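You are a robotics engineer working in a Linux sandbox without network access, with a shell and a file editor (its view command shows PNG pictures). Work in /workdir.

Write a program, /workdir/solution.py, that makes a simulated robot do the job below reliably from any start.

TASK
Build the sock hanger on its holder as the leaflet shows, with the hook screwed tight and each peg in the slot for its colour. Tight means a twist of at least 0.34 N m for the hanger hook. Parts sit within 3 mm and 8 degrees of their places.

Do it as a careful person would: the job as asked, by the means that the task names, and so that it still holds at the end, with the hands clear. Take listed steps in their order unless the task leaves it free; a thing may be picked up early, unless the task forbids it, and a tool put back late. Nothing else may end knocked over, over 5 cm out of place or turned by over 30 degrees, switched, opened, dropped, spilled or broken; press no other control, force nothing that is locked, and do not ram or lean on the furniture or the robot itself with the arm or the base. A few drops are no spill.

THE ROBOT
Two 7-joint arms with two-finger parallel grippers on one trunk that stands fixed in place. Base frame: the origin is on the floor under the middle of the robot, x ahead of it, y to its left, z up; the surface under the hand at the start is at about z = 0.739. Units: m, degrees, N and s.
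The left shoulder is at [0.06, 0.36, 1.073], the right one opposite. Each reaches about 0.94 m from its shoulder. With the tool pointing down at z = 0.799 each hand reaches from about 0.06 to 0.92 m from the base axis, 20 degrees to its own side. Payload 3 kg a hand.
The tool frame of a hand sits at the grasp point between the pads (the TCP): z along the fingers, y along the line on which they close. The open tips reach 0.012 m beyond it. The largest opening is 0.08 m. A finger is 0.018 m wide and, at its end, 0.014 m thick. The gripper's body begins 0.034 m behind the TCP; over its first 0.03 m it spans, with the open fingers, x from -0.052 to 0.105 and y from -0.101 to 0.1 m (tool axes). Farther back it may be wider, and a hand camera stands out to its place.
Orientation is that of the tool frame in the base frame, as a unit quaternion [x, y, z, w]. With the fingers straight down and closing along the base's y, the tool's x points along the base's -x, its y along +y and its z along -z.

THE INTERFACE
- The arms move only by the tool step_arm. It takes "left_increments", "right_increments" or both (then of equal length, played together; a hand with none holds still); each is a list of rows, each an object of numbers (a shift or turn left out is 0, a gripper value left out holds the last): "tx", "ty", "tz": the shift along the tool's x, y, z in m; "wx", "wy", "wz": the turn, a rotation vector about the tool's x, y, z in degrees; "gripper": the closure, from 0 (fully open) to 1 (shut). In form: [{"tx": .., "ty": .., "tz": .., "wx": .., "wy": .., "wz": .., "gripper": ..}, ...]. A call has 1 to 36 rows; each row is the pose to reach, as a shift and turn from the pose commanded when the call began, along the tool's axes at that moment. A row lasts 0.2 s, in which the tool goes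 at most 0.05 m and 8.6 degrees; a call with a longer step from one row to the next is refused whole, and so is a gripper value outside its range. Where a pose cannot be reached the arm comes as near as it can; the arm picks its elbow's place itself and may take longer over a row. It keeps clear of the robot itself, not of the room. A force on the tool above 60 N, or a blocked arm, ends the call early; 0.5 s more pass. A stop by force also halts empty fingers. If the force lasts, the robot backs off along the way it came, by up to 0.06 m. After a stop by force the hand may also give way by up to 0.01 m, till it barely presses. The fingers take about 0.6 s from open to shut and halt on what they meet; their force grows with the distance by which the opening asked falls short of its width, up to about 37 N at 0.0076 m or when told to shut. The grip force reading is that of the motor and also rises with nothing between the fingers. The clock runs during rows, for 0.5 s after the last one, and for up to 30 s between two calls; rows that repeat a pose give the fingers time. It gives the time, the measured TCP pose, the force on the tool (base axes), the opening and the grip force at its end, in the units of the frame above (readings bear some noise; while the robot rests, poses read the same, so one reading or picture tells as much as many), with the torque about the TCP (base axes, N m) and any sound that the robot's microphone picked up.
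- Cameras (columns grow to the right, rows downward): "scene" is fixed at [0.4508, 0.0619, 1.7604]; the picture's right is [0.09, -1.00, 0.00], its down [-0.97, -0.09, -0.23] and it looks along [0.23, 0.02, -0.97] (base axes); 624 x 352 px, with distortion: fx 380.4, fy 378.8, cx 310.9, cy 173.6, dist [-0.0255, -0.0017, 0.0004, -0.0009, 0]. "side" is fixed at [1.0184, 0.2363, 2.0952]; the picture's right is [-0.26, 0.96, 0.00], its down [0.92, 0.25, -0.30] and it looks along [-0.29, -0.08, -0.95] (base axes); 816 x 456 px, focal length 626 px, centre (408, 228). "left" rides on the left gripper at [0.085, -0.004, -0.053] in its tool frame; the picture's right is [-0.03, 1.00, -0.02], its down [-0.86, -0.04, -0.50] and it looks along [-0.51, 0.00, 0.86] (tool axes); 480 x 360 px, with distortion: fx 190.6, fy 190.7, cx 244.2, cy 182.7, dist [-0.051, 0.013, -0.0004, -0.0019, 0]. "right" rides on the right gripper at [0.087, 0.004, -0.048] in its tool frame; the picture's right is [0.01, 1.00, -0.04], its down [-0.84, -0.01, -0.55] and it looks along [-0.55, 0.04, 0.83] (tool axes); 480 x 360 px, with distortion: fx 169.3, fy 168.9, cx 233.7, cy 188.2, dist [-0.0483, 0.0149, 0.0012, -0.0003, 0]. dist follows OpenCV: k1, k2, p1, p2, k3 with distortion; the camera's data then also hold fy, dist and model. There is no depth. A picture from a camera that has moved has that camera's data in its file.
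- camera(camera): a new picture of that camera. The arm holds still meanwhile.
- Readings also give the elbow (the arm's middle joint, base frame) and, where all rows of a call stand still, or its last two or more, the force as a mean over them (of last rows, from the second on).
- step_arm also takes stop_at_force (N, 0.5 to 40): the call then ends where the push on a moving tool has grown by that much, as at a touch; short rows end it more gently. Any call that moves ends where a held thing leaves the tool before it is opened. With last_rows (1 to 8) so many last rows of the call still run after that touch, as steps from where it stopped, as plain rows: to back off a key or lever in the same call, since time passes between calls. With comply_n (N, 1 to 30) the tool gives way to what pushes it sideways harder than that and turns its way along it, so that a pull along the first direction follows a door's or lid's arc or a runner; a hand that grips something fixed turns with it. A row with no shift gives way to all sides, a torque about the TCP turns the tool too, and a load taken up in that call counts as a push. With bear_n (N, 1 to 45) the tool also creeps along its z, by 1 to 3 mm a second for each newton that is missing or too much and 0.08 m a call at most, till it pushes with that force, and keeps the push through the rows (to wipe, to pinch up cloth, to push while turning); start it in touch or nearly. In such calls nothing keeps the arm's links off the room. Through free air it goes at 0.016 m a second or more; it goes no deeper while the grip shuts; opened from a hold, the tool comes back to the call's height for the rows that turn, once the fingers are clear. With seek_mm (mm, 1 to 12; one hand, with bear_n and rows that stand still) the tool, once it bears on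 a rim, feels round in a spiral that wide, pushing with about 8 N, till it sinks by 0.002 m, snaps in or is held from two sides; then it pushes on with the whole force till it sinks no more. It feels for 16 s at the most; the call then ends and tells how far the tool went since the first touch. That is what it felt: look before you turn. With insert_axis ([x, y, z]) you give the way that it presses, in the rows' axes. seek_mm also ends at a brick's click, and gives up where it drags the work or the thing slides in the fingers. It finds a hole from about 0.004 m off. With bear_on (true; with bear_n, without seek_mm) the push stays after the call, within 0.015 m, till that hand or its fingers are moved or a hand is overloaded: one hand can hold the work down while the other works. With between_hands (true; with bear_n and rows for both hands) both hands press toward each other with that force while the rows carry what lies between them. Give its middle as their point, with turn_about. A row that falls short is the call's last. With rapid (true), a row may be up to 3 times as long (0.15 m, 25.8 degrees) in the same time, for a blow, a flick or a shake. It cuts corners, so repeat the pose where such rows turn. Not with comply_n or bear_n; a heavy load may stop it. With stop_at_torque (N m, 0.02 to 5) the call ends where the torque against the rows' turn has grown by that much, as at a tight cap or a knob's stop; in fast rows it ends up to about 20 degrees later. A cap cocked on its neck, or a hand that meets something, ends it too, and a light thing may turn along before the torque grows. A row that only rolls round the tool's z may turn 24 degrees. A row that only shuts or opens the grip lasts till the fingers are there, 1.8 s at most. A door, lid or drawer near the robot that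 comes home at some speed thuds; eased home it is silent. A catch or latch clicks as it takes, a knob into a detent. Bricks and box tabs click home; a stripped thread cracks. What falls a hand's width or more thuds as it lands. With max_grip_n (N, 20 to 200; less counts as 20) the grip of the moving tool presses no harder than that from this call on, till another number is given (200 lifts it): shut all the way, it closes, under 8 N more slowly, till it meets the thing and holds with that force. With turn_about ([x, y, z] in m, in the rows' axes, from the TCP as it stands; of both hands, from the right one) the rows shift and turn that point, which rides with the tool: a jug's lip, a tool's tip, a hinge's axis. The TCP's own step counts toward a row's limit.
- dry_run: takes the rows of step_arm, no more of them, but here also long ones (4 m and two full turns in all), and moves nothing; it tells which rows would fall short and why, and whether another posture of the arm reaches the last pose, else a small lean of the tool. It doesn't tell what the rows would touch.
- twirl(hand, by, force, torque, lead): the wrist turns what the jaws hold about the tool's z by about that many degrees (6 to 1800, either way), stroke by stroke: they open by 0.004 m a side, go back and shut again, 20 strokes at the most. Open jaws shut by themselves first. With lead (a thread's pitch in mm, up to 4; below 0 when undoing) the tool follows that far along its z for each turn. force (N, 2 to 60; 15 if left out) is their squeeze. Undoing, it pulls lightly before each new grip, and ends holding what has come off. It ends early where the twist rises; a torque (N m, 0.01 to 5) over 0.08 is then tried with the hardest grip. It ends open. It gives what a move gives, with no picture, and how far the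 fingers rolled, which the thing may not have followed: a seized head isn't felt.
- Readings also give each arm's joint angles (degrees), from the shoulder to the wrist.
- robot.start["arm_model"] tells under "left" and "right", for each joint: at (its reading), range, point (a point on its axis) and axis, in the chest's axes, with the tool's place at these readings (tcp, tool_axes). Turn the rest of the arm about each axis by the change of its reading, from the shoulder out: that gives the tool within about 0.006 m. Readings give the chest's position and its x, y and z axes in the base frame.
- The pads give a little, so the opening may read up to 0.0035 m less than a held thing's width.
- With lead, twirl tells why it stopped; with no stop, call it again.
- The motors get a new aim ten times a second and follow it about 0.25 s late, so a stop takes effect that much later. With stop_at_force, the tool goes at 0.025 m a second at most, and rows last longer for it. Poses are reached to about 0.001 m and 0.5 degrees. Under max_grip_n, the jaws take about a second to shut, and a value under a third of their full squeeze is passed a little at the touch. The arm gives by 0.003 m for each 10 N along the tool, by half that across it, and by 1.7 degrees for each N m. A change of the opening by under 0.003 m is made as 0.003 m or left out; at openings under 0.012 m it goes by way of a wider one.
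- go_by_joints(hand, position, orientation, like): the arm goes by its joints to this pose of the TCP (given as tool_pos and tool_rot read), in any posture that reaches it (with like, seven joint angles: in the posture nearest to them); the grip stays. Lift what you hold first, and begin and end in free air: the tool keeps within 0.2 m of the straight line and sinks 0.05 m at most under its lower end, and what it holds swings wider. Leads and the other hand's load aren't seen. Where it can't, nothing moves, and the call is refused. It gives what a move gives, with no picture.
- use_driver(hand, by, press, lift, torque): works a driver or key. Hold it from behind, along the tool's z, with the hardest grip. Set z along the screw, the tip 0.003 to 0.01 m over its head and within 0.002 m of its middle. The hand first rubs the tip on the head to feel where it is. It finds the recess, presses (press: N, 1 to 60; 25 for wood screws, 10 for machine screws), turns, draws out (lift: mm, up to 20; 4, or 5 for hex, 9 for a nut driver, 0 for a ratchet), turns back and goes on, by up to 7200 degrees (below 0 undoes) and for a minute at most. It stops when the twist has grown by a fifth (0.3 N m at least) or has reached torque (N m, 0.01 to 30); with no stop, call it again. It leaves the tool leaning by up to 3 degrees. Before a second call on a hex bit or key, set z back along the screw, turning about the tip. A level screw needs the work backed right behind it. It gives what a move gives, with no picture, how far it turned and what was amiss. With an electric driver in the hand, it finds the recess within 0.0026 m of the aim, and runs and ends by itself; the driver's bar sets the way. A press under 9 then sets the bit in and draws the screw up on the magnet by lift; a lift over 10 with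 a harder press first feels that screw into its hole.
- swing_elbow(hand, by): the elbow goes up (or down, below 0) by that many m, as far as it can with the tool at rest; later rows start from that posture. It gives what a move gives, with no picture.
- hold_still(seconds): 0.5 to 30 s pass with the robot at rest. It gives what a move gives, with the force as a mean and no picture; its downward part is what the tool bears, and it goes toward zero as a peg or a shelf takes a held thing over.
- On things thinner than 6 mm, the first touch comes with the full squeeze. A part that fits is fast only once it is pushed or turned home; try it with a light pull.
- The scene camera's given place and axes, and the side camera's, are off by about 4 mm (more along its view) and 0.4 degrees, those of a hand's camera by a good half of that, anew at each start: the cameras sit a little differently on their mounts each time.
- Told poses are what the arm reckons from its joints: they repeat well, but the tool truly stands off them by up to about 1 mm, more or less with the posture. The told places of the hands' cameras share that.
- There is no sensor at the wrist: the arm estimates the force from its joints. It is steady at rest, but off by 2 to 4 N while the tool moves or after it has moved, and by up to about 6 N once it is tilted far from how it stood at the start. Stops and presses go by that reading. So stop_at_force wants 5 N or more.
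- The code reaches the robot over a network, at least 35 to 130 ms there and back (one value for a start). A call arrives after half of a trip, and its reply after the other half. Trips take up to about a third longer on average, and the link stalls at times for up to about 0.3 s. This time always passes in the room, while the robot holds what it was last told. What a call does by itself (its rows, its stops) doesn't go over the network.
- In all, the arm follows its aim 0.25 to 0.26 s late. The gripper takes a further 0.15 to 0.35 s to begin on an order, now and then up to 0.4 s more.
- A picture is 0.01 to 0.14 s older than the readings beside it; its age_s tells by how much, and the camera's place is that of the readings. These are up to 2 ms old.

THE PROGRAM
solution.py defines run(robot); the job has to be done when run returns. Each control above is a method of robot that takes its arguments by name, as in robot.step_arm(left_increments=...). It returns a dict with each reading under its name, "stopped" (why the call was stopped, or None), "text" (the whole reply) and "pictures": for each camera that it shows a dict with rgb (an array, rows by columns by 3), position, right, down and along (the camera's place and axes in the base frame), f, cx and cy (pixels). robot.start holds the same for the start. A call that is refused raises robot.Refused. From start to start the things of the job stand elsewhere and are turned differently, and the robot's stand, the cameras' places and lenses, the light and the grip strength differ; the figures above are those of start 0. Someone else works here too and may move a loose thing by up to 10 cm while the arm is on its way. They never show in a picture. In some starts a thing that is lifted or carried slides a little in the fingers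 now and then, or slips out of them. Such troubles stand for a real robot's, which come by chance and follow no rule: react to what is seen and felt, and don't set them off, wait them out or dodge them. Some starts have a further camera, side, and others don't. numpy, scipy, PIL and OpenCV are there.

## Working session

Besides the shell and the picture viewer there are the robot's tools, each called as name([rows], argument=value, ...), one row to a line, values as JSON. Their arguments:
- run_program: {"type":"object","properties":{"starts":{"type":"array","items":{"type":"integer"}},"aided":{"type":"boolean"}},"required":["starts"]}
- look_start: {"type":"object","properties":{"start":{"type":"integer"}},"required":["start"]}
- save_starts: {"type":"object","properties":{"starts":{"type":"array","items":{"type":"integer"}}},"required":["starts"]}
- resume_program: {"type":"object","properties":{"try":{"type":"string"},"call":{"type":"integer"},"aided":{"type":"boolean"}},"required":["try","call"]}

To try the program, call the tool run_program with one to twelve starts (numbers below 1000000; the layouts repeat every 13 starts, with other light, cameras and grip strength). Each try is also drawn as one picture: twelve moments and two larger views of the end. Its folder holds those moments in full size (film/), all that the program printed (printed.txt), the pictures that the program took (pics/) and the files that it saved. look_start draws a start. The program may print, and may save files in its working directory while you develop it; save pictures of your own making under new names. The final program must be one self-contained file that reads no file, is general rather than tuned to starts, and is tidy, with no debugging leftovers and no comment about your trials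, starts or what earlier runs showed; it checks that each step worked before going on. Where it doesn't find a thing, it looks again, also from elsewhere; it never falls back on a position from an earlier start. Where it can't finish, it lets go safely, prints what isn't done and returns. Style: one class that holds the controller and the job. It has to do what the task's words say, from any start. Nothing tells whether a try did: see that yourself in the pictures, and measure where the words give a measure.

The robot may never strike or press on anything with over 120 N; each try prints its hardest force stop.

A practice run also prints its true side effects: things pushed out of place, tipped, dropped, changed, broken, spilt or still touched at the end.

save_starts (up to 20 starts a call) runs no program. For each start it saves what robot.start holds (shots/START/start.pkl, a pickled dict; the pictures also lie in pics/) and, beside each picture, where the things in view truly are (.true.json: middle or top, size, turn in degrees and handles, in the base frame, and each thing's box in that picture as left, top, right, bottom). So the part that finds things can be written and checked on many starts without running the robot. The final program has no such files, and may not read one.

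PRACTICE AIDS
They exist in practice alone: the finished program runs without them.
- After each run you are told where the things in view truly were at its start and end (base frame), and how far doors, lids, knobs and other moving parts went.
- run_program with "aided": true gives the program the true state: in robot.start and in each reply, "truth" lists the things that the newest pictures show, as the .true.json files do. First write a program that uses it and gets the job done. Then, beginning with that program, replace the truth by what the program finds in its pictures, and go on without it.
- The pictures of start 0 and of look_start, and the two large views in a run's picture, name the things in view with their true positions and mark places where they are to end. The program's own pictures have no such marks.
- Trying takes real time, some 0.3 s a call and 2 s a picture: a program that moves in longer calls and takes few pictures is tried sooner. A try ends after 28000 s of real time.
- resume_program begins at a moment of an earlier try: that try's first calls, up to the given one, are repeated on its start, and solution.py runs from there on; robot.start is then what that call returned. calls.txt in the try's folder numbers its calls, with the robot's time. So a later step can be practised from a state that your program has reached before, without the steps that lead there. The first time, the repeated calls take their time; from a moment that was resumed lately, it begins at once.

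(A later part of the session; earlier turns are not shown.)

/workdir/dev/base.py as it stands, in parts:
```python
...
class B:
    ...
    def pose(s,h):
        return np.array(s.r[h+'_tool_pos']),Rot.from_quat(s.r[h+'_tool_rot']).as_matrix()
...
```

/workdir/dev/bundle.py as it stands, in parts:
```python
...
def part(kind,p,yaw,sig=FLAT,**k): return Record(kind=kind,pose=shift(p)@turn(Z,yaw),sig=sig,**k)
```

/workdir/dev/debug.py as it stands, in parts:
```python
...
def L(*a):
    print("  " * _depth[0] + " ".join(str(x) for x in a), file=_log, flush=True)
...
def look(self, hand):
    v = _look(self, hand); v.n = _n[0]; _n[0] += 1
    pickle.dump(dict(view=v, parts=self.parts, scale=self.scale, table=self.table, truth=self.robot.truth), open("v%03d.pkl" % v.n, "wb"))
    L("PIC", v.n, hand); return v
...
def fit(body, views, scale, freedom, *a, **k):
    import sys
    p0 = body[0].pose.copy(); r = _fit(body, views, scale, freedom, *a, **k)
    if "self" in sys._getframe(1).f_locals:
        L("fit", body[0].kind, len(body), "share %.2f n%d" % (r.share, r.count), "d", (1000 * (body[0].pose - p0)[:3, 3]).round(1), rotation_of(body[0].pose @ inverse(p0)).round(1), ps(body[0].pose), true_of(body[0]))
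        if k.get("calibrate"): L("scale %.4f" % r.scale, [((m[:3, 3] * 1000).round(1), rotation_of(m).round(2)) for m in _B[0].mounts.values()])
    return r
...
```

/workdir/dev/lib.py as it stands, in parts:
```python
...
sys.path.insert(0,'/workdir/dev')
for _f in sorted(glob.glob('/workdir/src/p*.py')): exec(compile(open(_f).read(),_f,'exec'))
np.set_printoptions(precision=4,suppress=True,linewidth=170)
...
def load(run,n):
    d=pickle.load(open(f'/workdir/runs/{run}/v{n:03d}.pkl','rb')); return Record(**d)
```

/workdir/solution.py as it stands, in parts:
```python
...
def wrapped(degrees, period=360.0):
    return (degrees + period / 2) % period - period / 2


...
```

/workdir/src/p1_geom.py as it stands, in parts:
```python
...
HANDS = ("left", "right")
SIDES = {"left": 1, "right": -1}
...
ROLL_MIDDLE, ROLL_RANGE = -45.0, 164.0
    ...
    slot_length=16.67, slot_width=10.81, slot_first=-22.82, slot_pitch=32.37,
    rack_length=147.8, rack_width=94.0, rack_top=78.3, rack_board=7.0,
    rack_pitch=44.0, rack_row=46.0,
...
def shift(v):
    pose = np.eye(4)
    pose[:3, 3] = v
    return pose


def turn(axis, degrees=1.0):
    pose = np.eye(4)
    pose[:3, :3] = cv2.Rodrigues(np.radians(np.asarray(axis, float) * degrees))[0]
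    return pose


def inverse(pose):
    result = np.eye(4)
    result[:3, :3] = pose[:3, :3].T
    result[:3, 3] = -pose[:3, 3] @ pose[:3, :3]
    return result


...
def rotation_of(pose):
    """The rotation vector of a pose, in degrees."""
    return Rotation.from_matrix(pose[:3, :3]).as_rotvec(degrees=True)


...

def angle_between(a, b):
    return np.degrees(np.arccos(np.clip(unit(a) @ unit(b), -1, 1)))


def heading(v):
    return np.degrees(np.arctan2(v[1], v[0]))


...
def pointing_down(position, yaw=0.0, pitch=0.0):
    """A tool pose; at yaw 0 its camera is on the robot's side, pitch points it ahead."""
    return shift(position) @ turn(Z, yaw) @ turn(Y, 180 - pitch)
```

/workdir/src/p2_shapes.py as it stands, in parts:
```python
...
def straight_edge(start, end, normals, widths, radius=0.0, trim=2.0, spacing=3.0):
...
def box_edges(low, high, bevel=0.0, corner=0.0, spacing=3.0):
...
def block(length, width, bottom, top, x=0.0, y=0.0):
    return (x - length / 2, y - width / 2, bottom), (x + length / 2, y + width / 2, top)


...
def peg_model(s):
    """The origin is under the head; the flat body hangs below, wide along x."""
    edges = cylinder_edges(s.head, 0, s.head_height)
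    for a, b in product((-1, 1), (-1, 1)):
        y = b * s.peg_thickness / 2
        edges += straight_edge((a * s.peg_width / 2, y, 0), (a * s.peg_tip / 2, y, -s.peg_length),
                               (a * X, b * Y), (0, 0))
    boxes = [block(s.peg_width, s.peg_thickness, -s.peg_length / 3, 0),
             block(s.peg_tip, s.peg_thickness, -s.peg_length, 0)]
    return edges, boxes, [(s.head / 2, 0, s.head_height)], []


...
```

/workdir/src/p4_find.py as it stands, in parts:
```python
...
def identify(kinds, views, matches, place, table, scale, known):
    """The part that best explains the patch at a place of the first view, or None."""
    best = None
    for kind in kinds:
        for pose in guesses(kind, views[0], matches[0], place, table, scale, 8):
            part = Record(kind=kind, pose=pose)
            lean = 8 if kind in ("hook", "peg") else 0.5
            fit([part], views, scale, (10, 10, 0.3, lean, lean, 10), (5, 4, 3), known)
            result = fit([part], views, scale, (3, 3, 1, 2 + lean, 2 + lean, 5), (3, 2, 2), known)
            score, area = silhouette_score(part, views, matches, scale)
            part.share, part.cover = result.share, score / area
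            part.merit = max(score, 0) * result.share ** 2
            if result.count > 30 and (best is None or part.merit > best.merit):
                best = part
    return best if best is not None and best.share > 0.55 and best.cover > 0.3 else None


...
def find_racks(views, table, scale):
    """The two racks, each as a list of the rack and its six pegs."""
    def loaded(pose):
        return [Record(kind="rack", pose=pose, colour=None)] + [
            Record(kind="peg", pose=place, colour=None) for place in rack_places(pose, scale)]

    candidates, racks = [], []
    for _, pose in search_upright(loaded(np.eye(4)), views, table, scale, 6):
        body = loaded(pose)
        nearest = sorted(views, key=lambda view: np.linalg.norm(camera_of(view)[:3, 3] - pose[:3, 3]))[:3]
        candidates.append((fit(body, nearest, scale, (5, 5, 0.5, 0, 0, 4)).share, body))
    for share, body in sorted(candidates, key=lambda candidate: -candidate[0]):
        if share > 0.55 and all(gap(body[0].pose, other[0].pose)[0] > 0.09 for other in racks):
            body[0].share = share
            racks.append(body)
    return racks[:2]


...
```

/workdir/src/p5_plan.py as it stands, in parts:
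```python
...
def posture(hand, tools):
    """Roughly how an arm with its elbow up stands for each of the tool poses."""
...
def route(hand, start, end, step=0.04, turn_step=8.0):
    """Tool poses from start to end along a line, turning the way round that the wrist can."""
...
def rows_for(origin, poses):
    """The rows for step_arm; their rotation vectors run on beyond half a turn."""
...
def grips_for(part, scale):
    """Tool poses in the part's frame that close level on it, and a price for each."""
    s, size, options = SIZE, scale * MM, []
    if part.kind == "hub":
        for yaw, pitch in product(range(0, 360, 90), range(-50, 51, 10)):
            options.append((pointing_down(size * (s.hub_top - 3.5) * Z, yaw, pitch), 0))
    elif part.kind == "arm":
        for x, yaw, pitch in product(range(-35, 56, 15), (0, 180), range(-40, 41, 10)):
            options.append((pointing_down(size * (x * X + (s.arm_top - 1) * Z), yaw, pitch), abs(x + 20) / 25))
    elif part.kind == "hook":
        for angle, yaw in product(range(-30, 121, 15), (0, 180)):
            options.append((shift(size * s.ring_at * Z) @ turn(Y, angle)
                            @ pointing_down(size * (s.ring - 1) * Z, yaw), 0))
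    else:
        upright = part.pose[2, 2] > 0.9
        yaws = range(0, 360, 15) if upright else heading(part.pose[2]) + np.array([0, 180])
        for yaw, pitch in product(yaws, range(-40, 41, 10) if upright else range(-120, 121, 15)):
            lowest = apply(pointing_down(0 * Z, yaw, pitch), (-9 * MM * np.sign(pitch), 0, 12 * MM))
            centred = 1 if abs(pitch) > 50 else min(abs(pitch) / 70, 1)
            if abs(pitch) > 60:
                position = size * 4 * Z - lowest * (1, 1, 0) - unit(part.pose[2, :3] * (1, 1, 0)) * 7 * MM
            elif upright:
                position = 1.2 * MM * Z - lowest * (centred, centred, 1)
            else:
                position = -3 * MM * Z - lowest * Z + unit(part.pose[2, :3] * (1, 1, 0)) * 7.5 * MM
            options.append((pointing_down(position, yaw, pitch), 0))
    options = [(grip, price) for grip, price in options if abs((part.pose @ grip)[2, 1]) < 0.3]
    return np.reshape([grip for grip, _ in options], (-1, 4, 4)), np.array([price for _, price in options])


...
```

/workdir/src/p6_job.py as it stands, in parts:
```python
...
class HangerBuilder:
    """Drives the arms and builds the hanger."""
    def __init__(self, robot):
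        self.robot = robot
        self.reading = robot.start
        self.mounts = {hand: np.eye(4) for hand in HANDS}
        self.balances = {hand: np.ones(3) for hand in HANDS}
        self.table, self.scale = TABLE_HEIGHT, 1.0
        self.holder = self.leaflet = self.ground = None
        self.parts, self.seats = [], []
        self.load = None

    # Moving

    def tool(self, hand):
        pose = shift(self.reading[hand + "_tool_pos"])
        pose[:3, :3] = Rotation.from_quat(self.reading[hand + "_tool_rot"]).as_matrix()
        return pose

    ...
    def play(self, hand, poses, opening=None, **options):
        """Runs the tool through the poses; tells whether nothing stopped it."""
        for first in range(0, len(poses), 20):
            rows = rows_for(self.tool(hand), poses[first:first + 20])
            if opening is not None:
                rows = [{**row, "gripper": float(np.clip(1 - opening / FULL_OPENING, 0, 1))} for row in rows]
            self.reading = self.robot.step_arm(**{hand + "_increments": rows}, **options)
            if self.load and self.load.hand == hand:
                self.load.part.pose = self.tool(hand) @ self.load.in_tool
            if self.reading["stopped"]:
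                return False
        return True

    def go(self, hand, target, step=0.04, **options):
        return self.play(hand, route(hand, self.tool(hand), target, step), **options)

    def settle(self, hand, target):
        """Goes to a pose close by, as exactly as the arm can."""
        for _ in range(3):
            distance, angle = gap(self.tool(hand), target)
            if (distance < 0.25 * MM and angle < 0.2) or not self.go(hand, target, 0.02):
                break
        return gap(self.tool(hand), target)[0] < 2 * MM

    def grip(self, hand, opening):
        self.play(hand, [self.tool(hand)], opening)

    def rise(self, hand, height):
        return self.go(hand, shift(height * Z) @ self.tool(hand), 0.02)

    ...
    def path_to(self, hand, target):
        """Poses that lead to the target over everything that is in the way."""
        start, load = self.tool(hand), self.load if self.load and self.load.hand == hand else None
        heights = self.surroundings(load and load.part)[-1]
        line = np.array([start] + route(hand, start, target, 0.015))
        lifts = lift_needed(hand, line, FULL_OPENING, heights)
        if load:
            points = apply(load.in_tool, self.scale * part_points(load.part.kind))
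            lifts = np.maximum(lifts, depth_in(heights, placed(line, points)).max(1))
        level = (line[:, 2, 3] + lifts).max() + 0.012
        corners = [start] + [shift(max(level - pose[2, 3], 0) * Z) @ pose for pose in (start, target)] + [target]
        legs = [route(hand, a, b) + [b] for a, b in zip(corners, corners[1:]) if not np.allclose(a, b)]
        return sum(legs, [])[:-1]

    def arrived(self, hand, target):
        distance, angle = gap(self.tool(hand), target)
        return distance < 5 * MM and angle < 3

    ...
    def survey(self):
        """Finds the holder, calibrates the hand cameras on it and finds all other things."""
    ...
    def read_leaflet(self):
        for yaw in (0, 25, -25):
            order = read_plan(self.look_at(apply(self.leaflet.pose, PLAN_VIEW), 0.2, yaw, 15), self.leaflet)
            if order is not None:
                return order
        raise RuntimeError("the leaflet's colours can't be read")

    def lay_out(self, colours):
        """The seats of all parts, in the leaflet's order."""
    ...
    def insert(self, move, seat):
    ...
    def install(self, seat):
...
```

View /workdir/tmp/a.png

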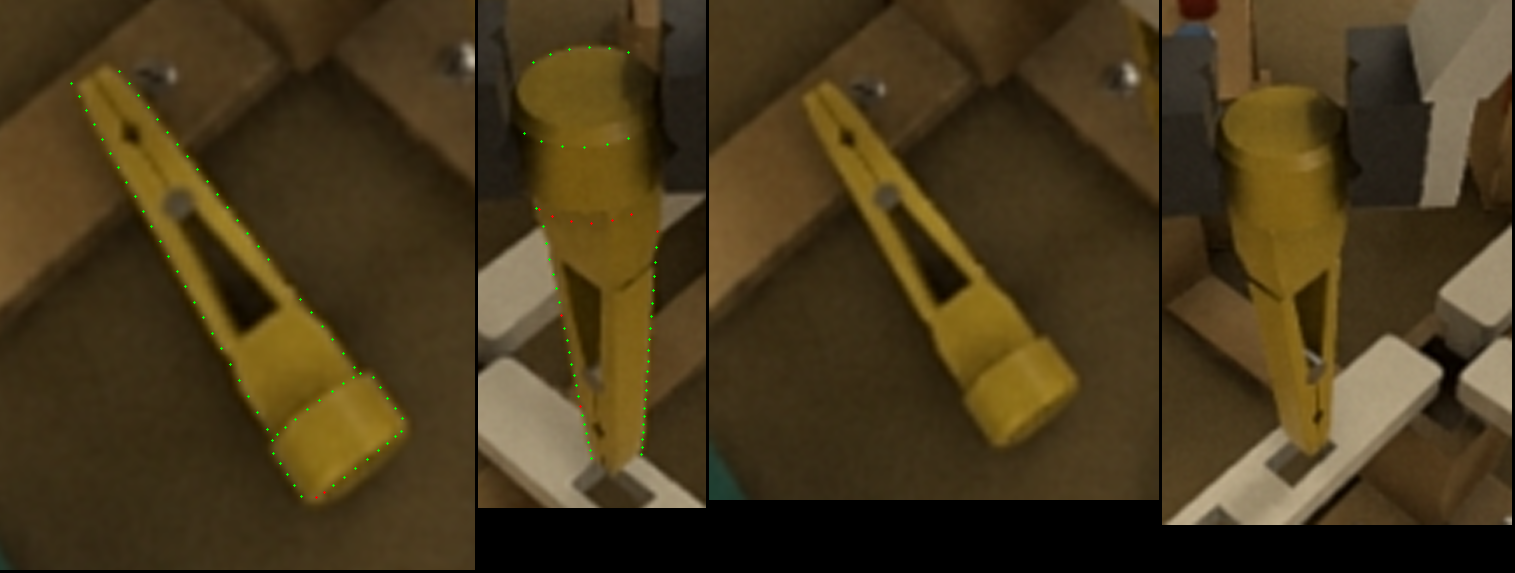

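```bash
cd /workdir && export OMP_NUM_THREADS=1 && cat > dev/ed.py <<'E'
def sub(f,a,b,n=1):
    f='/workdir/src/'+f if '/' not in f else f
    s=open(f).read(); assert a in s,('missing',a[:60]); assert n==0 or s.count(a)==n,('count',s.count(a),a[:60]); open(f,'w').write(s.replace(a,b))
def between(f,a,b,new):
    f='/workdir/src/'+f if '/' not in f else f
    s=open(f).read(); i=s.index(a); j=s.index(b,i+1); open(f,'w').write(s[:i]+new+s[j:])
G,S,V,F,P,J='p1_geom.py p2_shapes.py p3_vision.py p4_find.py p5_plan.py p6_job.py'.split()
E
python3 - <<'E'
import sys; sys.path.insert(0,'dev')
from ed import *
between(S,"    for a, b in product((-1, 1), (-1, 1)):\n        y = b","    return edges, boxes, [(s.head",'''    for a, b in product((-0.5, 0.5), repeat=2):
        normals, corner = (2 * a * X, 2 * b * Y), np.array([a * s.peg_width, b * s.neck_thickness, 0])
        edges += straight_edge(corner, corner - s.neck * Z, normals, (0, 0))
        edges += straight_edge((a * s.peg_width, b * s.peg_thickness, -s.neck),
                               (a * s.peg_tip, b * s.peg_thickness, -s.peg_length), normals, (0, 0))
    edges += [row for row in box_edges(*block(s.peg_tip, s.peg_thickness, -s.peg_length, 0)) if row[2] < 1 - s.peg_length]
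    boxes = [block(s.peg_width, s.neck_thickness, -s.neck - 6, 0),
             block((s.peg_width + s.peg_tip) / 2, s.peg_thickness, -0.7 * s.peg_length, 0),
             block(s.peg_tip, s.peg_thickness, -s.peg_length, 0)]
''')
between(G,"    head=","    flange=",'''    head=18.9, head_height=11.0, neck=19.0, neck_thickness=9.9,
    peg_length=73.0, peg_width=15.5, peg_tip=6.5, peg_thickness=8.3,
''')
sub(G,"rack_top=78.3","rack_top=78.5")
between(P,'''        for yaw, pitch in product(range(0, 360, 90), range(-50''','''    elif part.kind == "hook"''','''        for yaw, pitch, x, z in product(range(0, 360, 90), range(-45, 46, 15), (-12, 0, 12), (-2, 4)):
            options.append((turn(Z, yaw) @ pointing_down(size * (x * X + (s.hub_top + z) * Z), 0, pitch),
                            abs(x) / 8 + (z > 0)))
    elif part.kind == "arm":
        for yaw, pitch, x, z in product((0, 180), range(-40, 41, 10), range(-35, 56, 15), (-1, 4)):
            options.append((pointing_down(size * (x * X + (s.arm_top + z) * Z), yaw, pitch), abs(x + 20) / 25 + (z > 0)))
''')
sub(F,"    return best if best is not None and best.share > 0.55 and best.cover > 0.3 else None",'''    if best is None or best.share < 0.55 or best.cover < 0.3:
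        return None
    if angle_between(best.pose[:3, 2], Z) < 2.5:
        best.pose = shift([*best.pose[:2, 3], table]) @ turn(Z, heading(best.pose[:3, 0]))
    return best''')
sub(F,"(5, 5, 0.5, 0, 0, 4)).share","(5, 5, 0.5, 0, 0, 4), (6, 4, 3, 2, 2)).share")
sub(J,"        self.load = None\n\n    # Moving","        self.load = None\n        self.aims = {hand: self.tool(hand) for hand in HANDS}\n\n    # Moving")
sub(J,"rows = rows_for(self.tool(hand), poses[first:first + 20])","some = poses[first:first + 20]\n            rows = rows_for(self.aims[hand], some)")
sub(J,'''            if self.reading["stopped"]:
                return False
''','''            followed = not self.reading["stopped"] and "bear_n" not in options and self.arrived(hand, some[-1])
            self.aims[hand] = blend(some[-1], self.tool(hand), 0.3 if followed else 1.0)
            if self.reading["stopped"]:
                return False
''')
sub(J,"route(hand, self.tool(hand), target, step)","route(hand, self.aims[hand], target, step)")
sub(J,"not self.go(hand, target, 0.02):","not self.play(hand, route(hand, self.aims[hand], target, 0.02) + [target] * 3):")
sub(J,"self.play(hand, [self.tool(hand)]","self.play(hand, [self.aims[hand]]",0)
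sub(J,"shift(height * Z) @ self.tool(hand), 0.02)","shift(height * Z) @ self.aims[hand], 0.02)")
sub(J,"start, load = self.tool(hand),","start, load = self.aims[hand],")
sub(G,"def angle_between",'''def blend(a, b, share):
    step = inverse(a) @ b
    return a @ shift(share * step[:3, 3]) @ turn(rotation_of(step), share)


def angle_between''')
E
cat > dev/x.py <<'E'
def screw(self,hand):
    self.look(hand)
    for k in range(10):
        room=ROLL_RANGE-15+SIDES[hand]*posture(hand,self.aims[hand]).roll
        by=min(room,180); n=max(1,int(by/10))
        ok=self.play(hand,[self.aims[hand]@turn(Z,by*(i+1)/n) for i in range(n)],bear_n=6,stop_at_torque=0.4)
        L(self.reading['text'].replace('\n',' | ')[:150] if not ok else '')
        if not ok: break
        self.grip(hand,0.062)
        self.play(hand,[self.aims[hand]@turn(Z,-18*(i+1)) for i in range(10)])
        self.grip(hand,0)
    self.look(hand)
    for k in range(3):
        self.play(hand,[self.aims[hand]@turn(Z,(i+1)) for i in range(3)])
HangerBuilder.screw=screw
def _build(self):
    self.survey(); self.lay_out(self.read_leaflet())
    for seat in self.seats[:8]: self.install(seat)
HangerBuilder.build=_build
E
cat src/p*.py dev/debug.py dev/x.py > solution.py
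```

```text
(no output)
```

run_program(starts=[0], aided=true)

```text
start 0: the program ran to its end; ended at 450 s after 263 calls; force stops 2, the hardest at 74 N; side effects: the hand isn't clear of sh hook; sh hook was turned back after it was tightened; picture: runs/009_start0/film.png
truly, at the start (base frame, m): hanger hub middle [0.749, 0.234, 0.765], turned -135.0 degrees; hanger arm middle [0.534, 0.34, 0.75], turned -63.0 degrees; hanger arm middle [0.687, 0.351, 0.75], turned -71.0 degrees; hanger arm middle [0.811, 0.422, 0.75], turned -56.0 degrees; hanger arm middle [0.625, 0.178, 0.75], turned 76.0 degrees; hanger peg middle [0.604, -0.134, 0.786], turned 95.0 degrees; hanger peg middle [0.652, -0.173, 0.786], turned 95.0 degrees; hanger peg middle [0.814, -0.14, 0.786], turned 97.0 degrees; hanger peg middle [0.645, -0.087, 0.786], turned -86.0 degrees; hanger peg middle [0.853, -0.091, 0.786], turned 97.0 degrees; hanger peg middle [0.6, -0.091, 0.786], turned 95.0 degrees; hanger peg middle [0.803, -0.054, 0.786], turned 97.0 degrees; hanger peg middle [0.859, -0.134, 0.786], turned 97.0 degrees; hanger peg middle [0.649, -0.13, 0.786], turned 95.0 degrees; hanger peg middle [0.848, -0.049, 0.786], turned -79.0 degrees; hanger peg middle [0.608, -0.177, 0.786], turned 92.0 degrees
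truly, at the end (base frame, m): hanger hub middle [0.614, -0.182, 0.841], turned 108.0 degrees; hanger arm middle [0.691, -0.157, 0.838], turned 18.0 degrees; hanger arm middle [0.639, -0.259, 0.839], turned -72.0 degrees; hanger arm middle [0.589, -0.105, 0.839], turned 108.0 degrees; hanger arm middle [0.537, -0.207, 0.839], turned -162.0 degrees; hanger peg middle [0.59, -0.14, 0.786], turned 93.0 degrees; hanger peg middle [0.637, -0.181, 0.786], turned 93.0 degrees; hanger peg middle [0.814, -0.14, 0.786], turned 97.0 degrees; hanger peg middle [0.632, -0.096, 0.786], turned -87.0 degrees; hanger peg middle [0.853, -0.091, 0.786], turned 97.0 degrees; hanger peg middle [0.587, -0.098, 0.786], turned 93.0 degrees; hanger peg middle [0.803, -0.054, 0.786], turned 97.0 degrees; hanger peg middle [0.859, -0.134, 0.786], turned 97.0 degrees; hanger peg middle [0.635, -0.138, 0.786], turned 93.0 degrees; hanger peg middle [0.848, -0.049, 0.786], turned -79.0 degrees; hanger peg middle [0.591, -0.185, 0.786], turned 93.0 degrees
```

```bash
cd /workdir; dev/lg 009_start0 "install hub" 62 | sed 's/ q \[[^]]*\]//'
```

```text
install hub
 =plan move[2.7 left hub/teal(747.9 233.7 738.4|y134.9 t0.0) grip(0.0 0.0 27.0|y-0.0 t165.0) end(703.4 100.4 788.6|y140.0 t0.0) final=True] 
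 pick move[2.7 left hub/teal(747.9 233.7 738.4|y134.9 t0.0) grip(0.0 0.0 27.0|y-0.0 t165.0) end(703.4 100.4 788.6|y140.0 t0.0) final=True]
 #34 l 8r g80 [748. 233.9 834.4] F [1.1, -0.3, 1.0] Tz 0.2 w79.9/0 t84 
 PIC 14 left
 fit hub 1 share 0.98 n158 d [ 0. -0.5 0.1] [-0. -0. 0.] (748.0 233.2 738.6|y135.0 t0.0) TRUE d[1. 0.8 0.4] y-135.0 t0
 #36 l 1r g68 [748.2 232.3 794.8] F [0.7, -0.7, 0.6] Tz 0.04 w67.9/0 t85 
 #37 l 4r [748.2 232.5 794.9] F [0.6, -0.8, 0.5] Tz 0.04 w67.9/0 t86 
 #38 l 4r [748.2 233.9 795.9] F [1.1, -1.2, 0.4] Tz 0.05 w67.9/0 t88 
 #39 l 4r [748.2 233.9 795.9] F [1.2, -1.2, 0.5] Tz 0.05 w67.9/0 t89 
 #40 l 7r {'saf': 10} [747.7 232.8 765.3] F [1.6, -0.4, 0.4] Tz -0.01 w67.9/0 t91 
 #41 l 1r g0 [747.6 233.1 765.5] F [0.6, -1.3, 0.6] Tz 0.08 w49.9/37 t92 
 #42 l 2r [747.6 232.5 795.3] F [1.1, -0.8, 0.7] Tz -0.05 w49.9/37 t93 
 =pick True 
 #43 l 9r [702.2 100.6 832.7] F [0.8, -1.4, 0.0] Tz 0.11 w49.9/37 t96 
 PIC 15 left
 fit hub 1 share 0.73 n113 d [-0.1 -0.1 -0.2] [-0.2 0. 0.1] (702.0 100.4 805.5|y140.1 t0.3) TRUE d[0.9 0.5 0.4] y-130.0 t0
 fit holder 1 share 0.91 n225 d [ 0. -0.4 0.1] [-0. 0. -0.] (703.4 100.0 738.5|y49.9 t0.0) 
 #45 l 4r [703.6 99.9 834. ] F [0.8, -0.6, -0.5] Tz -0.05 w49.9/37 t97 
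 #46 l 4r [703.6 100.1 833.6] F [0.8, -1.0, 0.3] Tz -0.01 w49.9/37 t99 
 #47 l 4r [703.6 100.1 833.6] F [0.9, -1.0, 0.2] Tz -0.02 w49.9/37 t100 
 =aim (703.5 100.1 815.9|y139.8 t165.1) 
 #48 l 10r {'saf': 7} [703.6 100.3 816.3] F [1.6, -0.5, 3.9] Tz 0.04 w49.9/37 t103 
 #49 l 8r {'bear_n': 30} [704.1 100.3 816.3] F [-18.9, 8.1, 25.7] Tz 0.1 w49.9/38 t105 
 #50 l 1r g68 [704.1 100.3 816.1] F [1.1, -1.0, 0.8] Tz -0.05 w67.9/0 t107 
 #51 l 3r [705.7 98.9 853.6] F [0.4, 0.3, 0.0] Tz -0.01 w67.9/0 t108 
 PIC 16 left
 fit hub 1 share 1.00 n166 d [ 0.8 -0.3 0.8] [-0.3 0.1 0.1] (704.1 100.1 789.3|y140.0 t0.4) TRUE d[ 0.8 -0.3 -0.4] y-130.0 t0
install arm 1
 =plan move[4.7 left arm/white(624.5 177.5 738.4|y76.4 t0.0) grip(54.1 0.0 21.2|y180.0 t180.0) end(755.2 162.0 804.4|y50.0 t0.0) final=True] 
 =plan move[0.4 left arm/white(686.7 351.8 738.4|y-70.8 t0.0) grip(-19.7 0.0 21.2|y180.0 t180.0) end(755.2 162.0 804.4|y50.0 t0.0) final=True] 
 =plan move[0.4 left arm/white(533.2 339.9 738.4|y-63.0 t0.0) grip(-19.7 0.0 21.2|y180.0 t180.0) end(755.2 162.0 804.4|y50.0 t0.0) final=True] 
 =plan move[1.4 left arm/white(811.0 421.9 738.4|y-56.0 t0.0) grip(-19.7 0.0 26.1|y180.0 t180.0) end(755.2 162.0 804.4|y50.0 t0.0) final=True] 
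 pick move[0.4 left arm/white(686.7 351.8 738.4|y-70.8 t0.0) grip(-19.7 0.0 21.2|y180.0 t180.0) end(755.2 162.0 804.4|y50.0 t0.0) final=True]
 #53 l 9r g80 [680.8 369.9 829.9] F [1.2, -0.3, 0.8] Tz 0.06 w79.9/0 t111 
 PIC 17 left
 fit arm 1 share 0.96 n180 d [-0.8 -1.3 -0. ] [-0. -0. -0.3] (685.9 350.5 738.4|y-71.1 t0.0) TRUE d[1.1 0.5 0.5] y-71.0 t0
 #55 l 2r g36 [679.8 368.4 789.8] F [1.3, -0.6, 0.2] Tz 0.14 w35.8/0 t112 
 #56 l 4r [679.8 368.4 789.8] F [1.4, -0.6, 0.3] Tz 0.15 w35.8/0 t114 
 #57 l 4r [679.8 368.5 789.8] F [1.1, -0.5, 0.3] Tz 0.14 w35.8/0 t115 
 #58 l 4r [679.6 369.5 788.8] F [1.0, -0.9, -0.4] Tz 0.11 w35.8/0 t116 
 #59 l 6r {'saf': 10} [679.6 369.2 759.9] F [1.0, -0.7, 0.4] Tz 0.2 w35.8/0 t118 
 #60 l 1r g0 [679.7 369.1 759.7] F [1.1, -0.9, 0.1] Tz 0.18 w20.2/37 t119 
 #61 l 2r [679.7 369.4 789.4] F [1.6, -0.7, 0.2] Tz -0.06 w20.2/37 t120 
 =pick True 
 #62 l 20r [742.4 146.8 875.3] F [1.8, -1.2, 0.9] Tz 0.08 w20.2/37 t125 
 #63 l 2r [742.2 147.3 845.5] F [1.4, -0.3, 1.8] Tz 0.08 w20.2/37 t126 
 PIC 18 left
 fit arm 1 share 0.91 n122 d [-0. 0.2 -0.3] [ 0.4 0. -0.1] (754.9 162.7 824.1|y50.2 t0.6) TRUE d[ 0.2 -0.6 0.8] y50.0 t1
 fit hub 1 share 0.86 n126 d [ 0.2 0.3 -0.5] [ 0. -0. -0.1] (704.4 100.4 788.9|y140.0 t0.4) TRUE d[ 0.6 -0.6 0. ] y-130.0 t0
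 #65 l 4r [743. 147.7 844.7] F [0.9, -0.5, 1.2] Tz 0.06 w20.2/37 t127 
 #66 l 4r [742.9 147.3 844.4] F [0.1, -0.8, 0.5] Tz 0.05 w20.2/37 t129 
 #67 l 4r [742.9 147.3 844.4] F [0.2, -0.7, 0.5] Tz 0.03 w20.2/36 t130 
 =aim (742.8 147.2 825.5|y-130.0 t179.6) 
 #68 l 11r {'saf': 7} [742.6 147.3 826.2] F [0.8, -1.1, 1.4] Tz 0.07 w20.2/37 t133 STOP stopped in row 11 (left hand): the force on the tool chang
 #69 l 8r {'bear_n': 30} [744. 146.7 826.2] F [-9.6, 3.2, 29.4] Tz 0.02 w20.2/37 t135 
 #70 l 1r g36 [744.4 147.1 826.2] F [-0.3, -1.2, 1.3] Tz 0.13 w36.2/0 t138 
 #71 l 3r [742.3 147.3 859.6] F [0.3, -1.3, 0.4] Tz -0.08 w36.2/0 t139 
 PIC 19 left
 fit arm 1 share 0.90 n140 d [ 1.7 -0.6 0.7] [-0.2 -0.4 -0.3] (756.8 161.5 805.1|y49.6 t0.4) TRUE d[0.2 0.5 0.8] y50.0 t0
install arm 2
 =plan move[6.8 left arm/white(624.5 177.5 738.4|y76.4 t0.0) grip(54.1 0.0 26.1|y-0.0 t160.0) end(641.8 152.2 804.4|y140.0 t0.0) final=True] 
```

```bash
cd /workdir && dev/lg 009_start0 "install hook" 125 260| sed 's/ q \[[^]]* \([-0-9]*\)\]/ q7 \1/' | grep -v " 4r \["
```

```text
install hook
 =plan move[13.2 left hook/teal(734.8 487.5 763.7|y128.8 t93.9) grip(16.9 0.0 58.1|y180.0 t105.0) end(610.0 310.0 738.4|y60.0 t0.0) final=False] 
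 pick move[13.2 left hook/teal(734.8 487.5 763.7|y128.8 t93.9) grip(16.9 0.0 58.1|y180.0 t105.0) end(610.0 310.0 738.4|y60.0 t0.0) final=False]
 #151 l 16r g80 [691.8 529.4 845.9] F [-0.2, -0.7, 1.7] Tz -0.04 w79.9/0 q7 -66 t270 
 PIC 31 left
 fit hook 1 share 0.82 n155 d [ 0.5 -0.9 -0.3] [1.5 1.1 0.1] (735.3 486.6 763.4|y130.6 t92.1) 
 #153 l 1r g26 [693.2 528.6 807.4] F [0.2, 0.2, 1.8] Tz 0.01 w26.2/0 q7 -64 t272 
 #157 l 6r {'saf': 10} [694.6 528.2 778.4] F [1.5, 0.0, 1.5] Tz -0.07 w26.2/0 q7 -65 t277 
 #158 l 1r g0 [694.7 528.4 778.5] F [1.6, 0.5, 1.5] Tz 0.02 w6.7/37 q7 -64 t278 
 #159 l 2r [693.8 528.4 807.6] F [0.5, -0.6, 0.7] Tz -0.05 w6.7/37 q7 -64 t280 
 =pick True 
 put_down move[13.2 left hook/teal(734.5 486.2 792.6|y121.6 t91.8) grip(16.9 0.0 58.1|y180.0 t105.0) end(610.0 310.0 738.4|y60.0 t0.0) final=False]
 #160 l 20r [618.9 325.4 818.5] F [1.0, -1.0, 0.3] Tz 0.06 w6.7/37 q7 38 t284 
 #161 l 2r [618.7 324.7 811.5] F [-0.2, -1.4, 0.4] Tz 0.22 w6.7/37 q7 38 t285 
 PIC 32 left
 fit hook 1 share 0.77 n40 d [-0.2 0.4 0.7] [ 1. -0.4 -0.4] (610.3 310.2 754.1|y59.9 t0.9) 
 =aim (618.9 325.2 795.6|y-120.2 t104.0) 
 #166 l 9r {'saf': 6} [618.7 325.6 796. ] F [0.0, -0.2, 1.7] Tz 0.23 w6.7/37 q7 37 t292 STOP stopped in row 9 (left hand): the force on the tool changed by as much as was asked; the commanded pose now lies on the row's line, as far along as
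 #167 l 1r g26 [618.6 325.5 796. ] F [-0.3, -0.5, 1.3] Tz 0.24 w25.7/0 q7 37 t293 
 #168 l 3r [618.7 325.1 845.7] F [0.2, -1.6, 0.1] Tz 0.02 w25.7/0 q7 39 t294 
 =plan move[0.0 left hook/teal(610.0 310.0 738.4|y60.0 t0.0) grip(0.0 0.0 71.1|y-0.0 t180.0) end(703.4 100.4 826.6|y50.0 t0.0) final=True] 
 pick move[0.0 left hook/teal(610.0 310.0 738.4|y60.0 t0.0) grip(0.0 0.0 71.1|y-0.0 t180.0) end(703.4 100.4 826.6|y50.0 t0.0) final=True]
 #169 l 20r g80 [612.6 314.2 872.6] F [0.0, -0.2, 1.5] Tz 0.2 w79.7/0 q7 -69 t298 
 #170 l 7r g80 [610.2 309.7 880. ] F [1.0, -0.4, 1.8] Tz -0.04 w79.7/0 q7 -96 t300 
 PIC 33 left
 fit hook 1 share 0.74 n150 d [-0.9 -0.2 -0. ] [-0. -0. -0.6] (609.1 309.8 738.4|y59.4 t0.0) 
 #172 l 2r g26 [608.7 309.3 839.5] F [1.2, -0.1, 0.9] Tz 0.09 w26.2/0 q7 -93 t302 
 #176 l 7r {'saf': 10} [609. 309.9 809.6] F [1.8, -0.5, 1.3] Tz 0.11 w26.2/0 q7 -90 t308 
 #177 l 1r g0 [608.7 310.2 809.4] F [0.7, -0.3, 1.0] Tz 0.14 w6.7/37 q7 -90 t309 
 #178 l 2r [608.8 310.5 838.6] F [0.6, 0.4, 0.6] Tz 0.05 w6.7/37 q7 -93 t310 
 =pick True 
 #179 l 12r [703.4 100.2 917.5] F [1.4, -1.3, -0.1] Tz 0.09 w6.7/37 q7 -90 t313 
 PIC 34 left
 fit hook 1 share 0.82 n121 d [ 0.8 -0.3 1.4] [-1.8 0.8 0.3] (704.1 100.0 847.8|y50.1 t1.9) 
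 fit hub 5 share 0.79 n525 d [-0.5 -0.1 0.2] [-0. -0. 0.1] (703.7 100.0 789.5|y140.1 t0.4) TRUE d[ 1.3 -0.1 -0.6] y-130.0 t0
 =aim (701.2 98.4 896.4|y49.8 t178.1) 
 #184 l 12r {'saf': 7} [701.4 98. 908.4] F [0.5, -0.5, 0.7] Tz 0.1 w6.7/36 q7 -88 t320 STOP stopped in row 8 (left hand): the force on the tool changed by as much as was asked; the commanded pose now lies on the row's line, as far along as
 PIC 35 left
 #186 l 8r {'bear_n': 6, 'stop_at_torque': 0.4} [702.2 98. 908.1] F [2.0, 0.5, 5.3] Tz -0.01 w6.7/37 q7 -170 t322 
 
 #187 l 1r g62 [702.4 98.9 907.8] F [0.9, 0.0, 0.0] Tz 0.12 w61.7/0 q7 -170 t324 
 #188 l 10r [701.4 98.1 905.1] F [1.0, -0.2, 0.0] Tz -0.07 w61.7/0 q7 -2 t326 
 #189 l 1r g0 [701.2 98.3 905.3] F [0.1, -1.6, 0.7] Tz 0.08 w7.2/36 q7 -3 t328 
 #190 l 17r {'bear_n': 6, 'stop_at_torque': 0.4} [703.8 100.9 903.9] F [4.7, 1.2, 5.5] Tz 0.1 w7.4/37 q7 -170 t332 
 
 #191 l 1r g62 [703.4 100.6 904.1] F [1.9, -0.1, 0.4] Tz 0.02 w61.9/0 q7 -170 t333 
 #192 l 10r [701.6 98.3 901. ] F [1.2, 0.0, 0.7] Tz 0.11 w61.9/0 q7 -4 t336 
 #193 l 1r g0 [701.4 98.5 901. ] F [0.8, 0.1, 0.9] Tz 0.07 w6.7/37 q7 -4 t338 
 #194 l 17r {'bear_n': 6, 'stop_at_torque': 0.4} [703.6 99. 899.4] F [1.4, -0.1, 6.0] Tz -0.03 w6.5/37 q7 -171 t342 
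 
 #195 l 1r g62 [704. 99.3 899.4] F [0.4, -0.2, -0.2] Tz -0.08 w61.9/0 q7 -171 t343 
 #196 l 10r [701.2 99. 896.4] F [-0.2, -0.6, 0.5] Tz 0.02 w61.9/0 q7 -5 t346 
 #197 l 1r g0 [701.5 98.3 895.3] F [0.6, -0.4, 0.2] Tz -0.02 w0.0/26 q7 -4 t348 
 #198 l 17r {'bear_n': 6, 'stop_at_torque': 0.4} [702.7 98.5 891.6] F [1.8, -0.9, 5.2] Tz 0.0 w0.0/27 q7 -172 t352 
 
 #199 l 1r g62 [703. 98.4 891.6] F [1.0, -1.1, 0.2] Tz 0.01 w62.2/0 q7 -172 t354 
 #200 l 10r [701.1 98.7 888.5] F [0.9, -0.7, 0.2] Tz -0.06 w62.2/0 q7 -5 t356 
 #201 l 1r g0 [701. 98.5 888.3] F [1.0, -1.2, 0.4] Tz 0.04 w6.2/37 q7 -5 t358 
 #202 l 17r {'bear_n': 6, 'stop_at_torque': 0.4} [703.3 99.1 888.7] F [2.6, 0.3, 6.3] Tz 0.04 w6.0/37 q7 -173 t362 
 
 #203 l 1r g62 [703.2 99.2 888.6] F [1.5, -0.3, 1.2] Tz 0.0 w61.9/0 q7 -173 t363 
 #204 l 10r [701.9 99.4 886.2] F [2.0, -0.6, 0.6] Tz -0.01 w61.9/0 q7 -6 t366 
 #205 l 1r g0 [701.6 99.3 885.9] F [2.2, -0.4, 0.9] Tz 0.01 w6.2/38 q7 -6 t368 
 #206 l 18r {'bear_n': 6, 'stop_at_torque': 0.4} [702.5 98.1 884.3] F [0.2, -2.6, 5.1] Tz 0.08 w6.0/37 q7 -173 t372 
 
 #207 l 1r g62 [702.5 98.1 884.3] F [0.6, -1.5, 0.0] Tz 0.07 w61.7/0 q7 -173 t373 
 #208 l 10r [701.6 98.9 881.1] F [1.5, 0.5, 0.3] Tz 0.01 w61.7/0 q7 -7 t376 
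 #209 l 1r g0 [702.1 99.1 881.4] F [2.6, 0.4, 1.1] Tz 0.06 w6.7/37 q7 -7 t377 
 #210 l 18r {'bear_n': 6, 'stop_at_torque': 0.4} [702. 98.2 881.6] F [1.8, -1.0, 7.5] Tz 0.0 w6.5/37 q7 -174 t382 
 
 #211 l 1r g62 [701.6 97.7 881.6] F [1.7, -1.1, 1.9] Tz -0.03 w61.9/0 q7 -173 t383 
 #212 l 10r [702. 99.9 878.5] F [2.2, 0.5, -0.1] Tz 0.09 w61.9/0 q7 -8 t386 
 #213 l 1r g0 [701.6 99.4 878.7] F [1.6, -0.6, 0.4] Tz 0.07 w6.5/37 q7 -8 t387 
 #214 l 18r {'bear_n': 6, 'stop_at_torque': 0.4} [703.6 99. 877.4] F [3.7, -0.7, 5.0] Tz 0.15 w6.2/37 q7 -173 t391 
 
 #215 l 1r g62 [703.8 99.2 877.4] F [0.9, 0.0, 1.5] Tz 0.15 w62.4/0 q7 -173 t393 
 #216 l 10r [701.8 99. 874.4] F [0.4, -0.6, 0.5] Tz -0.01 w62.4/0 q7 -7 t396 
 #217 l 1r g0 [702.4 99.5 874.2] F [1.2, 0.2, 0.2] Tz -0.01 w6.7/37 q7 -8 t397 
 #218 l 18r {'bear_n': 6, 'stop_at_torque': 0.4} [702. 98.1 874.4] F [0.7, -1.9, 5.5] Tz -0.12 w6.7/36 q7 -174 t401 
 
 #219 l 1r g62 [701.9 98. 874.4] F [1.1, -1.3, 0.8] Tz -0.09 w61.9/0 q7 -174 t403 
 #220 l 10r [702.5 99.6 872.1] F [0.9, -1.2, 2.0] Tz 0.13 w61.9/0 q7 -8 t406 
 #221 l 1r g0 [701.8 99.6 873.3] F [0.1, -0.8, 4.5] Tz 0.14 w9.4/37 q7 -8 t407 
 #222 l 18r {'bear_n': 6, 'stop_at_torque': 0.4} [703.4 99.7 872. ] F [4.9, 0.0, 6.5] Tz 0.09 w7.2/37 q7 -173 t411 
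 
 #223 l 1r g62 [703.3 100.2 871.6] F [1.1, -0.2, 1.1] Tz 0.01 w61.9/0 q7 -173 t413 
 #224 l 10r [702.5 99.5 871.7] F [0.2, 0.2, 4.5] Tz 0.02 w61.9/0 q7 -8 t416 
 #225 l 1r g0 [701.3 97.5 871.8] F [-0.3, -3.6, 4.3] Tz 0.0 w34.6/37 q7 -9 t418 
 PIC 36 left
 #227 l 3r [701. 97.8 871.8] F [-0.1, -2.9, 4.6] Tz 0.06 w34.6/37 q7 -12 t419 
 #228 l 3r [700.9 97.7 871.8] F [-1.2, -3.1, 4.0] Tz 0.12 w34.6/38 q7 -14 t420 
 #229 l 3r [700.8 97.9 871.8] F [-1.7, -3.5, 4.7] Tz -0.02 w34.6/37 q7 -17 t421 
 #230 l 1r g26 [700.8 97.9 871.8] F [0.3, -1.2, 1.1] Tz -0.03 w34.6/37 q7 -17 t422 
 #231 l 3r [701.6 99. 918.4] F [1.0, -1.2, -2.4] Tz 0.04 w34.6/37 q7 -17 t423 
 PIC 37 left
 fit hook 1 share 0.38 n83 d [0.2 1.2 0.9] [ 1.2 -0.3 -2.1] (703.6 101.6 827.5|y47.9 t1.2) 
 =confirm False 
install yellow peg of arm 1
 =plan move[inf left peg/yellow(812.1 -139.4 815.2|y96.9 t0.0) grip(8.3 0.0 4.6|y180.0 t140.0) end(740.7 144.9 826.6|y50.0 t0.0) final=True] 
 =plan move[4.6 left peg/yellow(651.3 -173.0 814.4|y95.3 t0.0) grip(0.0 0.0 13.2|y-30.0 t180.0) end(740.7 144.9 826.6|y-130.0 t0.0) final=True] 
 =plan move[1.5 left peg/yellow(602.3 -134.1 814.4|y95.3 t0.0) grip(0.0 0.0 13.2|y-30.0 t180.0) end(740.7 144.9 826.6|y-130.0 t0.0) final=True] 
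 =plan move[1.5 left peg/yellow(643.3 -86.8 814.4|y95.3 t0.0) grip(0.0 0.0 13.2|y-30.0 t180.0) end(740.7 144.9 826.6|y-130.0 t0.0) final=True] 
 pick move[1.5 left peg/yellow(602.3 -134.1 814.4|y95.3 t0.0) grip(0.0 0.0 13.2|y-30.0 t180.0) end(740.7 144.9 826.6|y-130.0 t0.0) final=True]
 #233 l 13r g80 [ 602.4 -133.6 897.9] F [0.9, 0.6, 7.0] Tz 0.1 w79.9/0 q7 -62 t427 
 PIC 38 left
 fit peg 1 share 0.58 n25 d [ 0.4 -1.1 0. ] [-0. -0. -0.] (602.7 -135.2 814.4|y95.3 t0.0) TRUE d[1.3 0.2 2.1] y95.0 t0
 #235 l 2r g27 [ 613.1 -140.5 893.7] F [1.2, 0.2, 0.0] Tz -0.07 w30.2/2 q7 -60 t429 STOP stopped in row 2 (left hand): the force on the tool passed its limit at 60 N (the readings are from after the stop); the commanded pose is now the mea
 #236 l 5r [ 609.9 -139.9 891.8] F [4.0, 2.4, 50.2] Tz 0.14 w43.0/0 q7 -62 t430 {'stops so far': '1, the hardest at 60 N'}
 #237 l 5r [ 611. -140.3 890.6] F [0.8, 0.2, 1.2] Tz 0.08 w43.0/0 q7 -61 t431 STOP stopped in row 2 (left hand): the force on the tool passed its limit at 74 N (the readings are from after the stop); the commanded pose is now the measured 
 #238 l 13r {'saf': 10} [ 611.8 -140.5 890.9] F [0.6, 0.1, 3.3] Tz -0.01 w43.0/0 q7 -61 t432 STOP stopped in row 3 (left hand): the force on the tool changed by as much as was asked; the commanded pose now lies on the row's line, as far al
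 =pick False 
 =plan move[inf left peg/yellow(812.1 -139.4 815.2|y96.9 t0.0) grip(8.3 0.0 4.6|y180.0 t140.0) end(740.7 144.9 826.6|y50.0 t0.0) final=True] 
 =plan move[4.6 left peg/yellow(651.3 -173.0 814.4|y95.3 t0.0) grip(0.0 0.0 13.2|y-30.0 t180.0) end(740.7 144.9 826.6|y-130.0 t0.0) final=True] 
```

View /workdir/runs/009_start0/film.png

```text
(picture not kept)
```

```bash
cd /workdir && grep -c seek runs/009_start0/log.txt; grep "bear_n': 30" runs/009_start0/log.txt | cut -c1-100; sed -n 183,187p runs/009_start0/calls.txt | cut -c1-100; cat >> dev/debug.py <<'E'
def restore(self, run, n):
    d = pickle.load(open("/workdir/runs/%s/v%03d.pkl" % (run, n), "rb"))
    if "state" in d:
        self.__dict__.update(d["state"]); return
    v = d["view"]; self.parts, self.scale, self.table = d["parts"], d["scale"], d["table"]
    self.mounts[v.hand][:] = v.mount; self.balances[v.hand][:] = v.balance; self.holder = self.parts[0]
E
sed -i 's/truth=self.robot.truth), open/truth=self.robot.truth, state={k: x for k, x in vars(self).items() if k not in ("robot", "reading")}), open/' dev/debug.py
cat > dev/x.py <<'E'
def _build(self):
    restore(self,'009_start0',35); hand='left'
    hook=[p for p in self.parts if p.kind=='hook'][0]
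    def see():
        v=self.look(hand); fit([hook],[v],self.scale,(0.5,0.5,3,1,1,10),(6,4,3,2,2),self.parts)
    see()
    for k in range(14):
        room=ROLL_RANGE-25+SIDES[hand]*posture(hand,self.aims[hand]).roll
        by=min(room,180); n=max(1,int(by/6))
        ok=self.play(hand,[self.aims[hand]@turn(Z,by*(i+1)/n) for i in range(n)][1-n%2::2],bear_n=5,stop_at_torque=0.3)
        L('yaw',heading(self.tool(hand)[:3,0]))
        d=wrapped(heading(self.tool(hand)[:3,0])-heading(hook.pose[:3,0])+by/2,360/2)-by/2 if not ok else -by
        hook.pose=hook.pose@turn(Z,d)
        if not ok: break
        self.grip(hand,0.062)
        target=pointing_down([0.7037,0.100,self.tool(hand)[2,3]],heading(-self.tool(hand)[:3,0])+180)
        self.aims[hand]=self.aims[hand]@shift(0.0025*Z)
        self.play(hand,route(hand,self.aims[hand],target))
        see()
        target[2,3]=hook.pose[2,3]+0.0711
        self.go(hand,target)
        self.grip(hand,0)
    see()
    for k in range(8):
        self.play(hand,[self.aims[hand]@turn(Z,(i+1)) for i in range(2)])
        L('yaw',heading(self.tool(hand)[:3,0]))
    see()
HangerBuilder.build=_build
E
cat src/p*.py dev/debug.py dev/x.py > solution.py
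```

```text
0
    #49  l 8r  {'bear_n': 30} [704.1 100.3 816.3] F [-18.9, 8.1, 25.7] Tz 0.1 w49.9/38 q [  0  43  2
    #69  l 8r  {'bear_n': 30} [744.  146.7 826.2] F [-9.6, 3.2, 29.4] Tz 0.02 w20.2/37 q [10 47  8 8
    #89  l 8r  {'bear_n': 30} [657.5 139.5 825.8] F [-5.8, 2.7, 28.1] Tz 0.15 w20.2/37 q [ -21   48 
    #109  l 8r  {'bear_n': 30} [665.3  53.8 831.1] F [-5.4, 2.5, 28.6] Tz 0.17 w19.9/37 q [  0  46  
    #147  l 8r  {'bear_n': 30} [751.5  60.6 826.3] F [-8.5, 2.8, 29.3] Tz 0.16 w20.2/37 q [ 10  56  
183 317.3 s step_arm
184 319.5 s step_arm
185 319.6 s camera
186 321.7 s step_arm
187 323.5 s step_arm
```

resume_program(try="009_start0", call=184, aided=true)

```text
start 0: the program ran to its end; ended at 489 s after 96 calls; force stops 0; side effects: sh hook is still touched; picture: runs/010_start0/film.png
truly, at the start (base frame, m): hanger hub middle [0.749, 0.234, 0.765], turned -135.0 degrees; hanger arm middle [0.534, 0.34, 0.75], turned -63.0 degrees; hanger arm middle [0.687, 0.351, 0.75], turned -71.0 degrees; hanger arm middle [0.811, 0.422, 0.75], turned -56.0 degrees; hanger arm middle [0.625, 0.178, 0.75], turned 76.0 degrees; hanger peg middle [0.604, -0.134, 0.786], turned 95.0 degrees; hanger peg middle [0.652, -0.173, 0.786], turned 95.0 degrees; hanger peg middle [0.814, -0.14, 0.786], turned 97.0 degrees; hanger peg middle [0.645, -0.087, 0.786], turned -86.0 degrees; hanger peg middle [0.853, -0.091, 0.786], turned 97.0 degrees; hanger peg middle [0.6, -0.091, 0.786], turned 95.0 degrees; hanger peg middle [0.803, -0.054, 0.786], turned 97.0 degrees; hanger peg middle [0.859, -0.134, 0.786], turned 97.0 degrees; hanger peg middle [0.649, -0.13, 0.786], turned 95.0 degrees; hanger peg middle [0.848, -0.049, 0.786],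 turned -79.0 degrees; hanger peg middle [0.608, -0.177, 0.786], turned 92.0 degrees
truly, at the end (base frame, m): hanger hub middle [0.704, 0.1, 0.815], turned -133.0 degrees; hanger arm middle [0.644, 0.154, 0.817], turned 140.0 degrees; hanger arm middle [0.756, 0.162, 0.817], turned 50.0 degrees; hanger arm middle [0.65, 0.041, 0.817], turned -132.0 degrees; hanger arm middle [0.765, 0.047, 0.817], turned -41.0 degrees; hanger peg middle [0.604, -0.134, 0.786], turned 95.0 degrees; hanger peg middle [0.652, -0.173, 0.786], turned 95.0 degrees; hanger peg middle [0.814, -0.14, 0.786], turned 97.0 degrees; hanger peg middle [0.645, -0.087, 0.786], turned -86.0 degrees; hanger peg middle [0.853, -0.091, 0.786], turned 97.0 degrees; hanger peg middle [0.6, -0.091, 0.786], turned 95.0 degrees; hanger peg middle [0.803, -0.054, 0.786], turned 97.0 degrees; hanger peg middle [0.859, -0.134, 0.786], turned 97.0 degrees; hanger peg middle [0.649, -0.13, 0.786], turned 95.0 degrees; hanger peg middle [0.848, -0.049, 0.786], turned -79.0 degrees; hanger peg middle [0.608, -0.177, 0.786], turned 92.0 degrees
```

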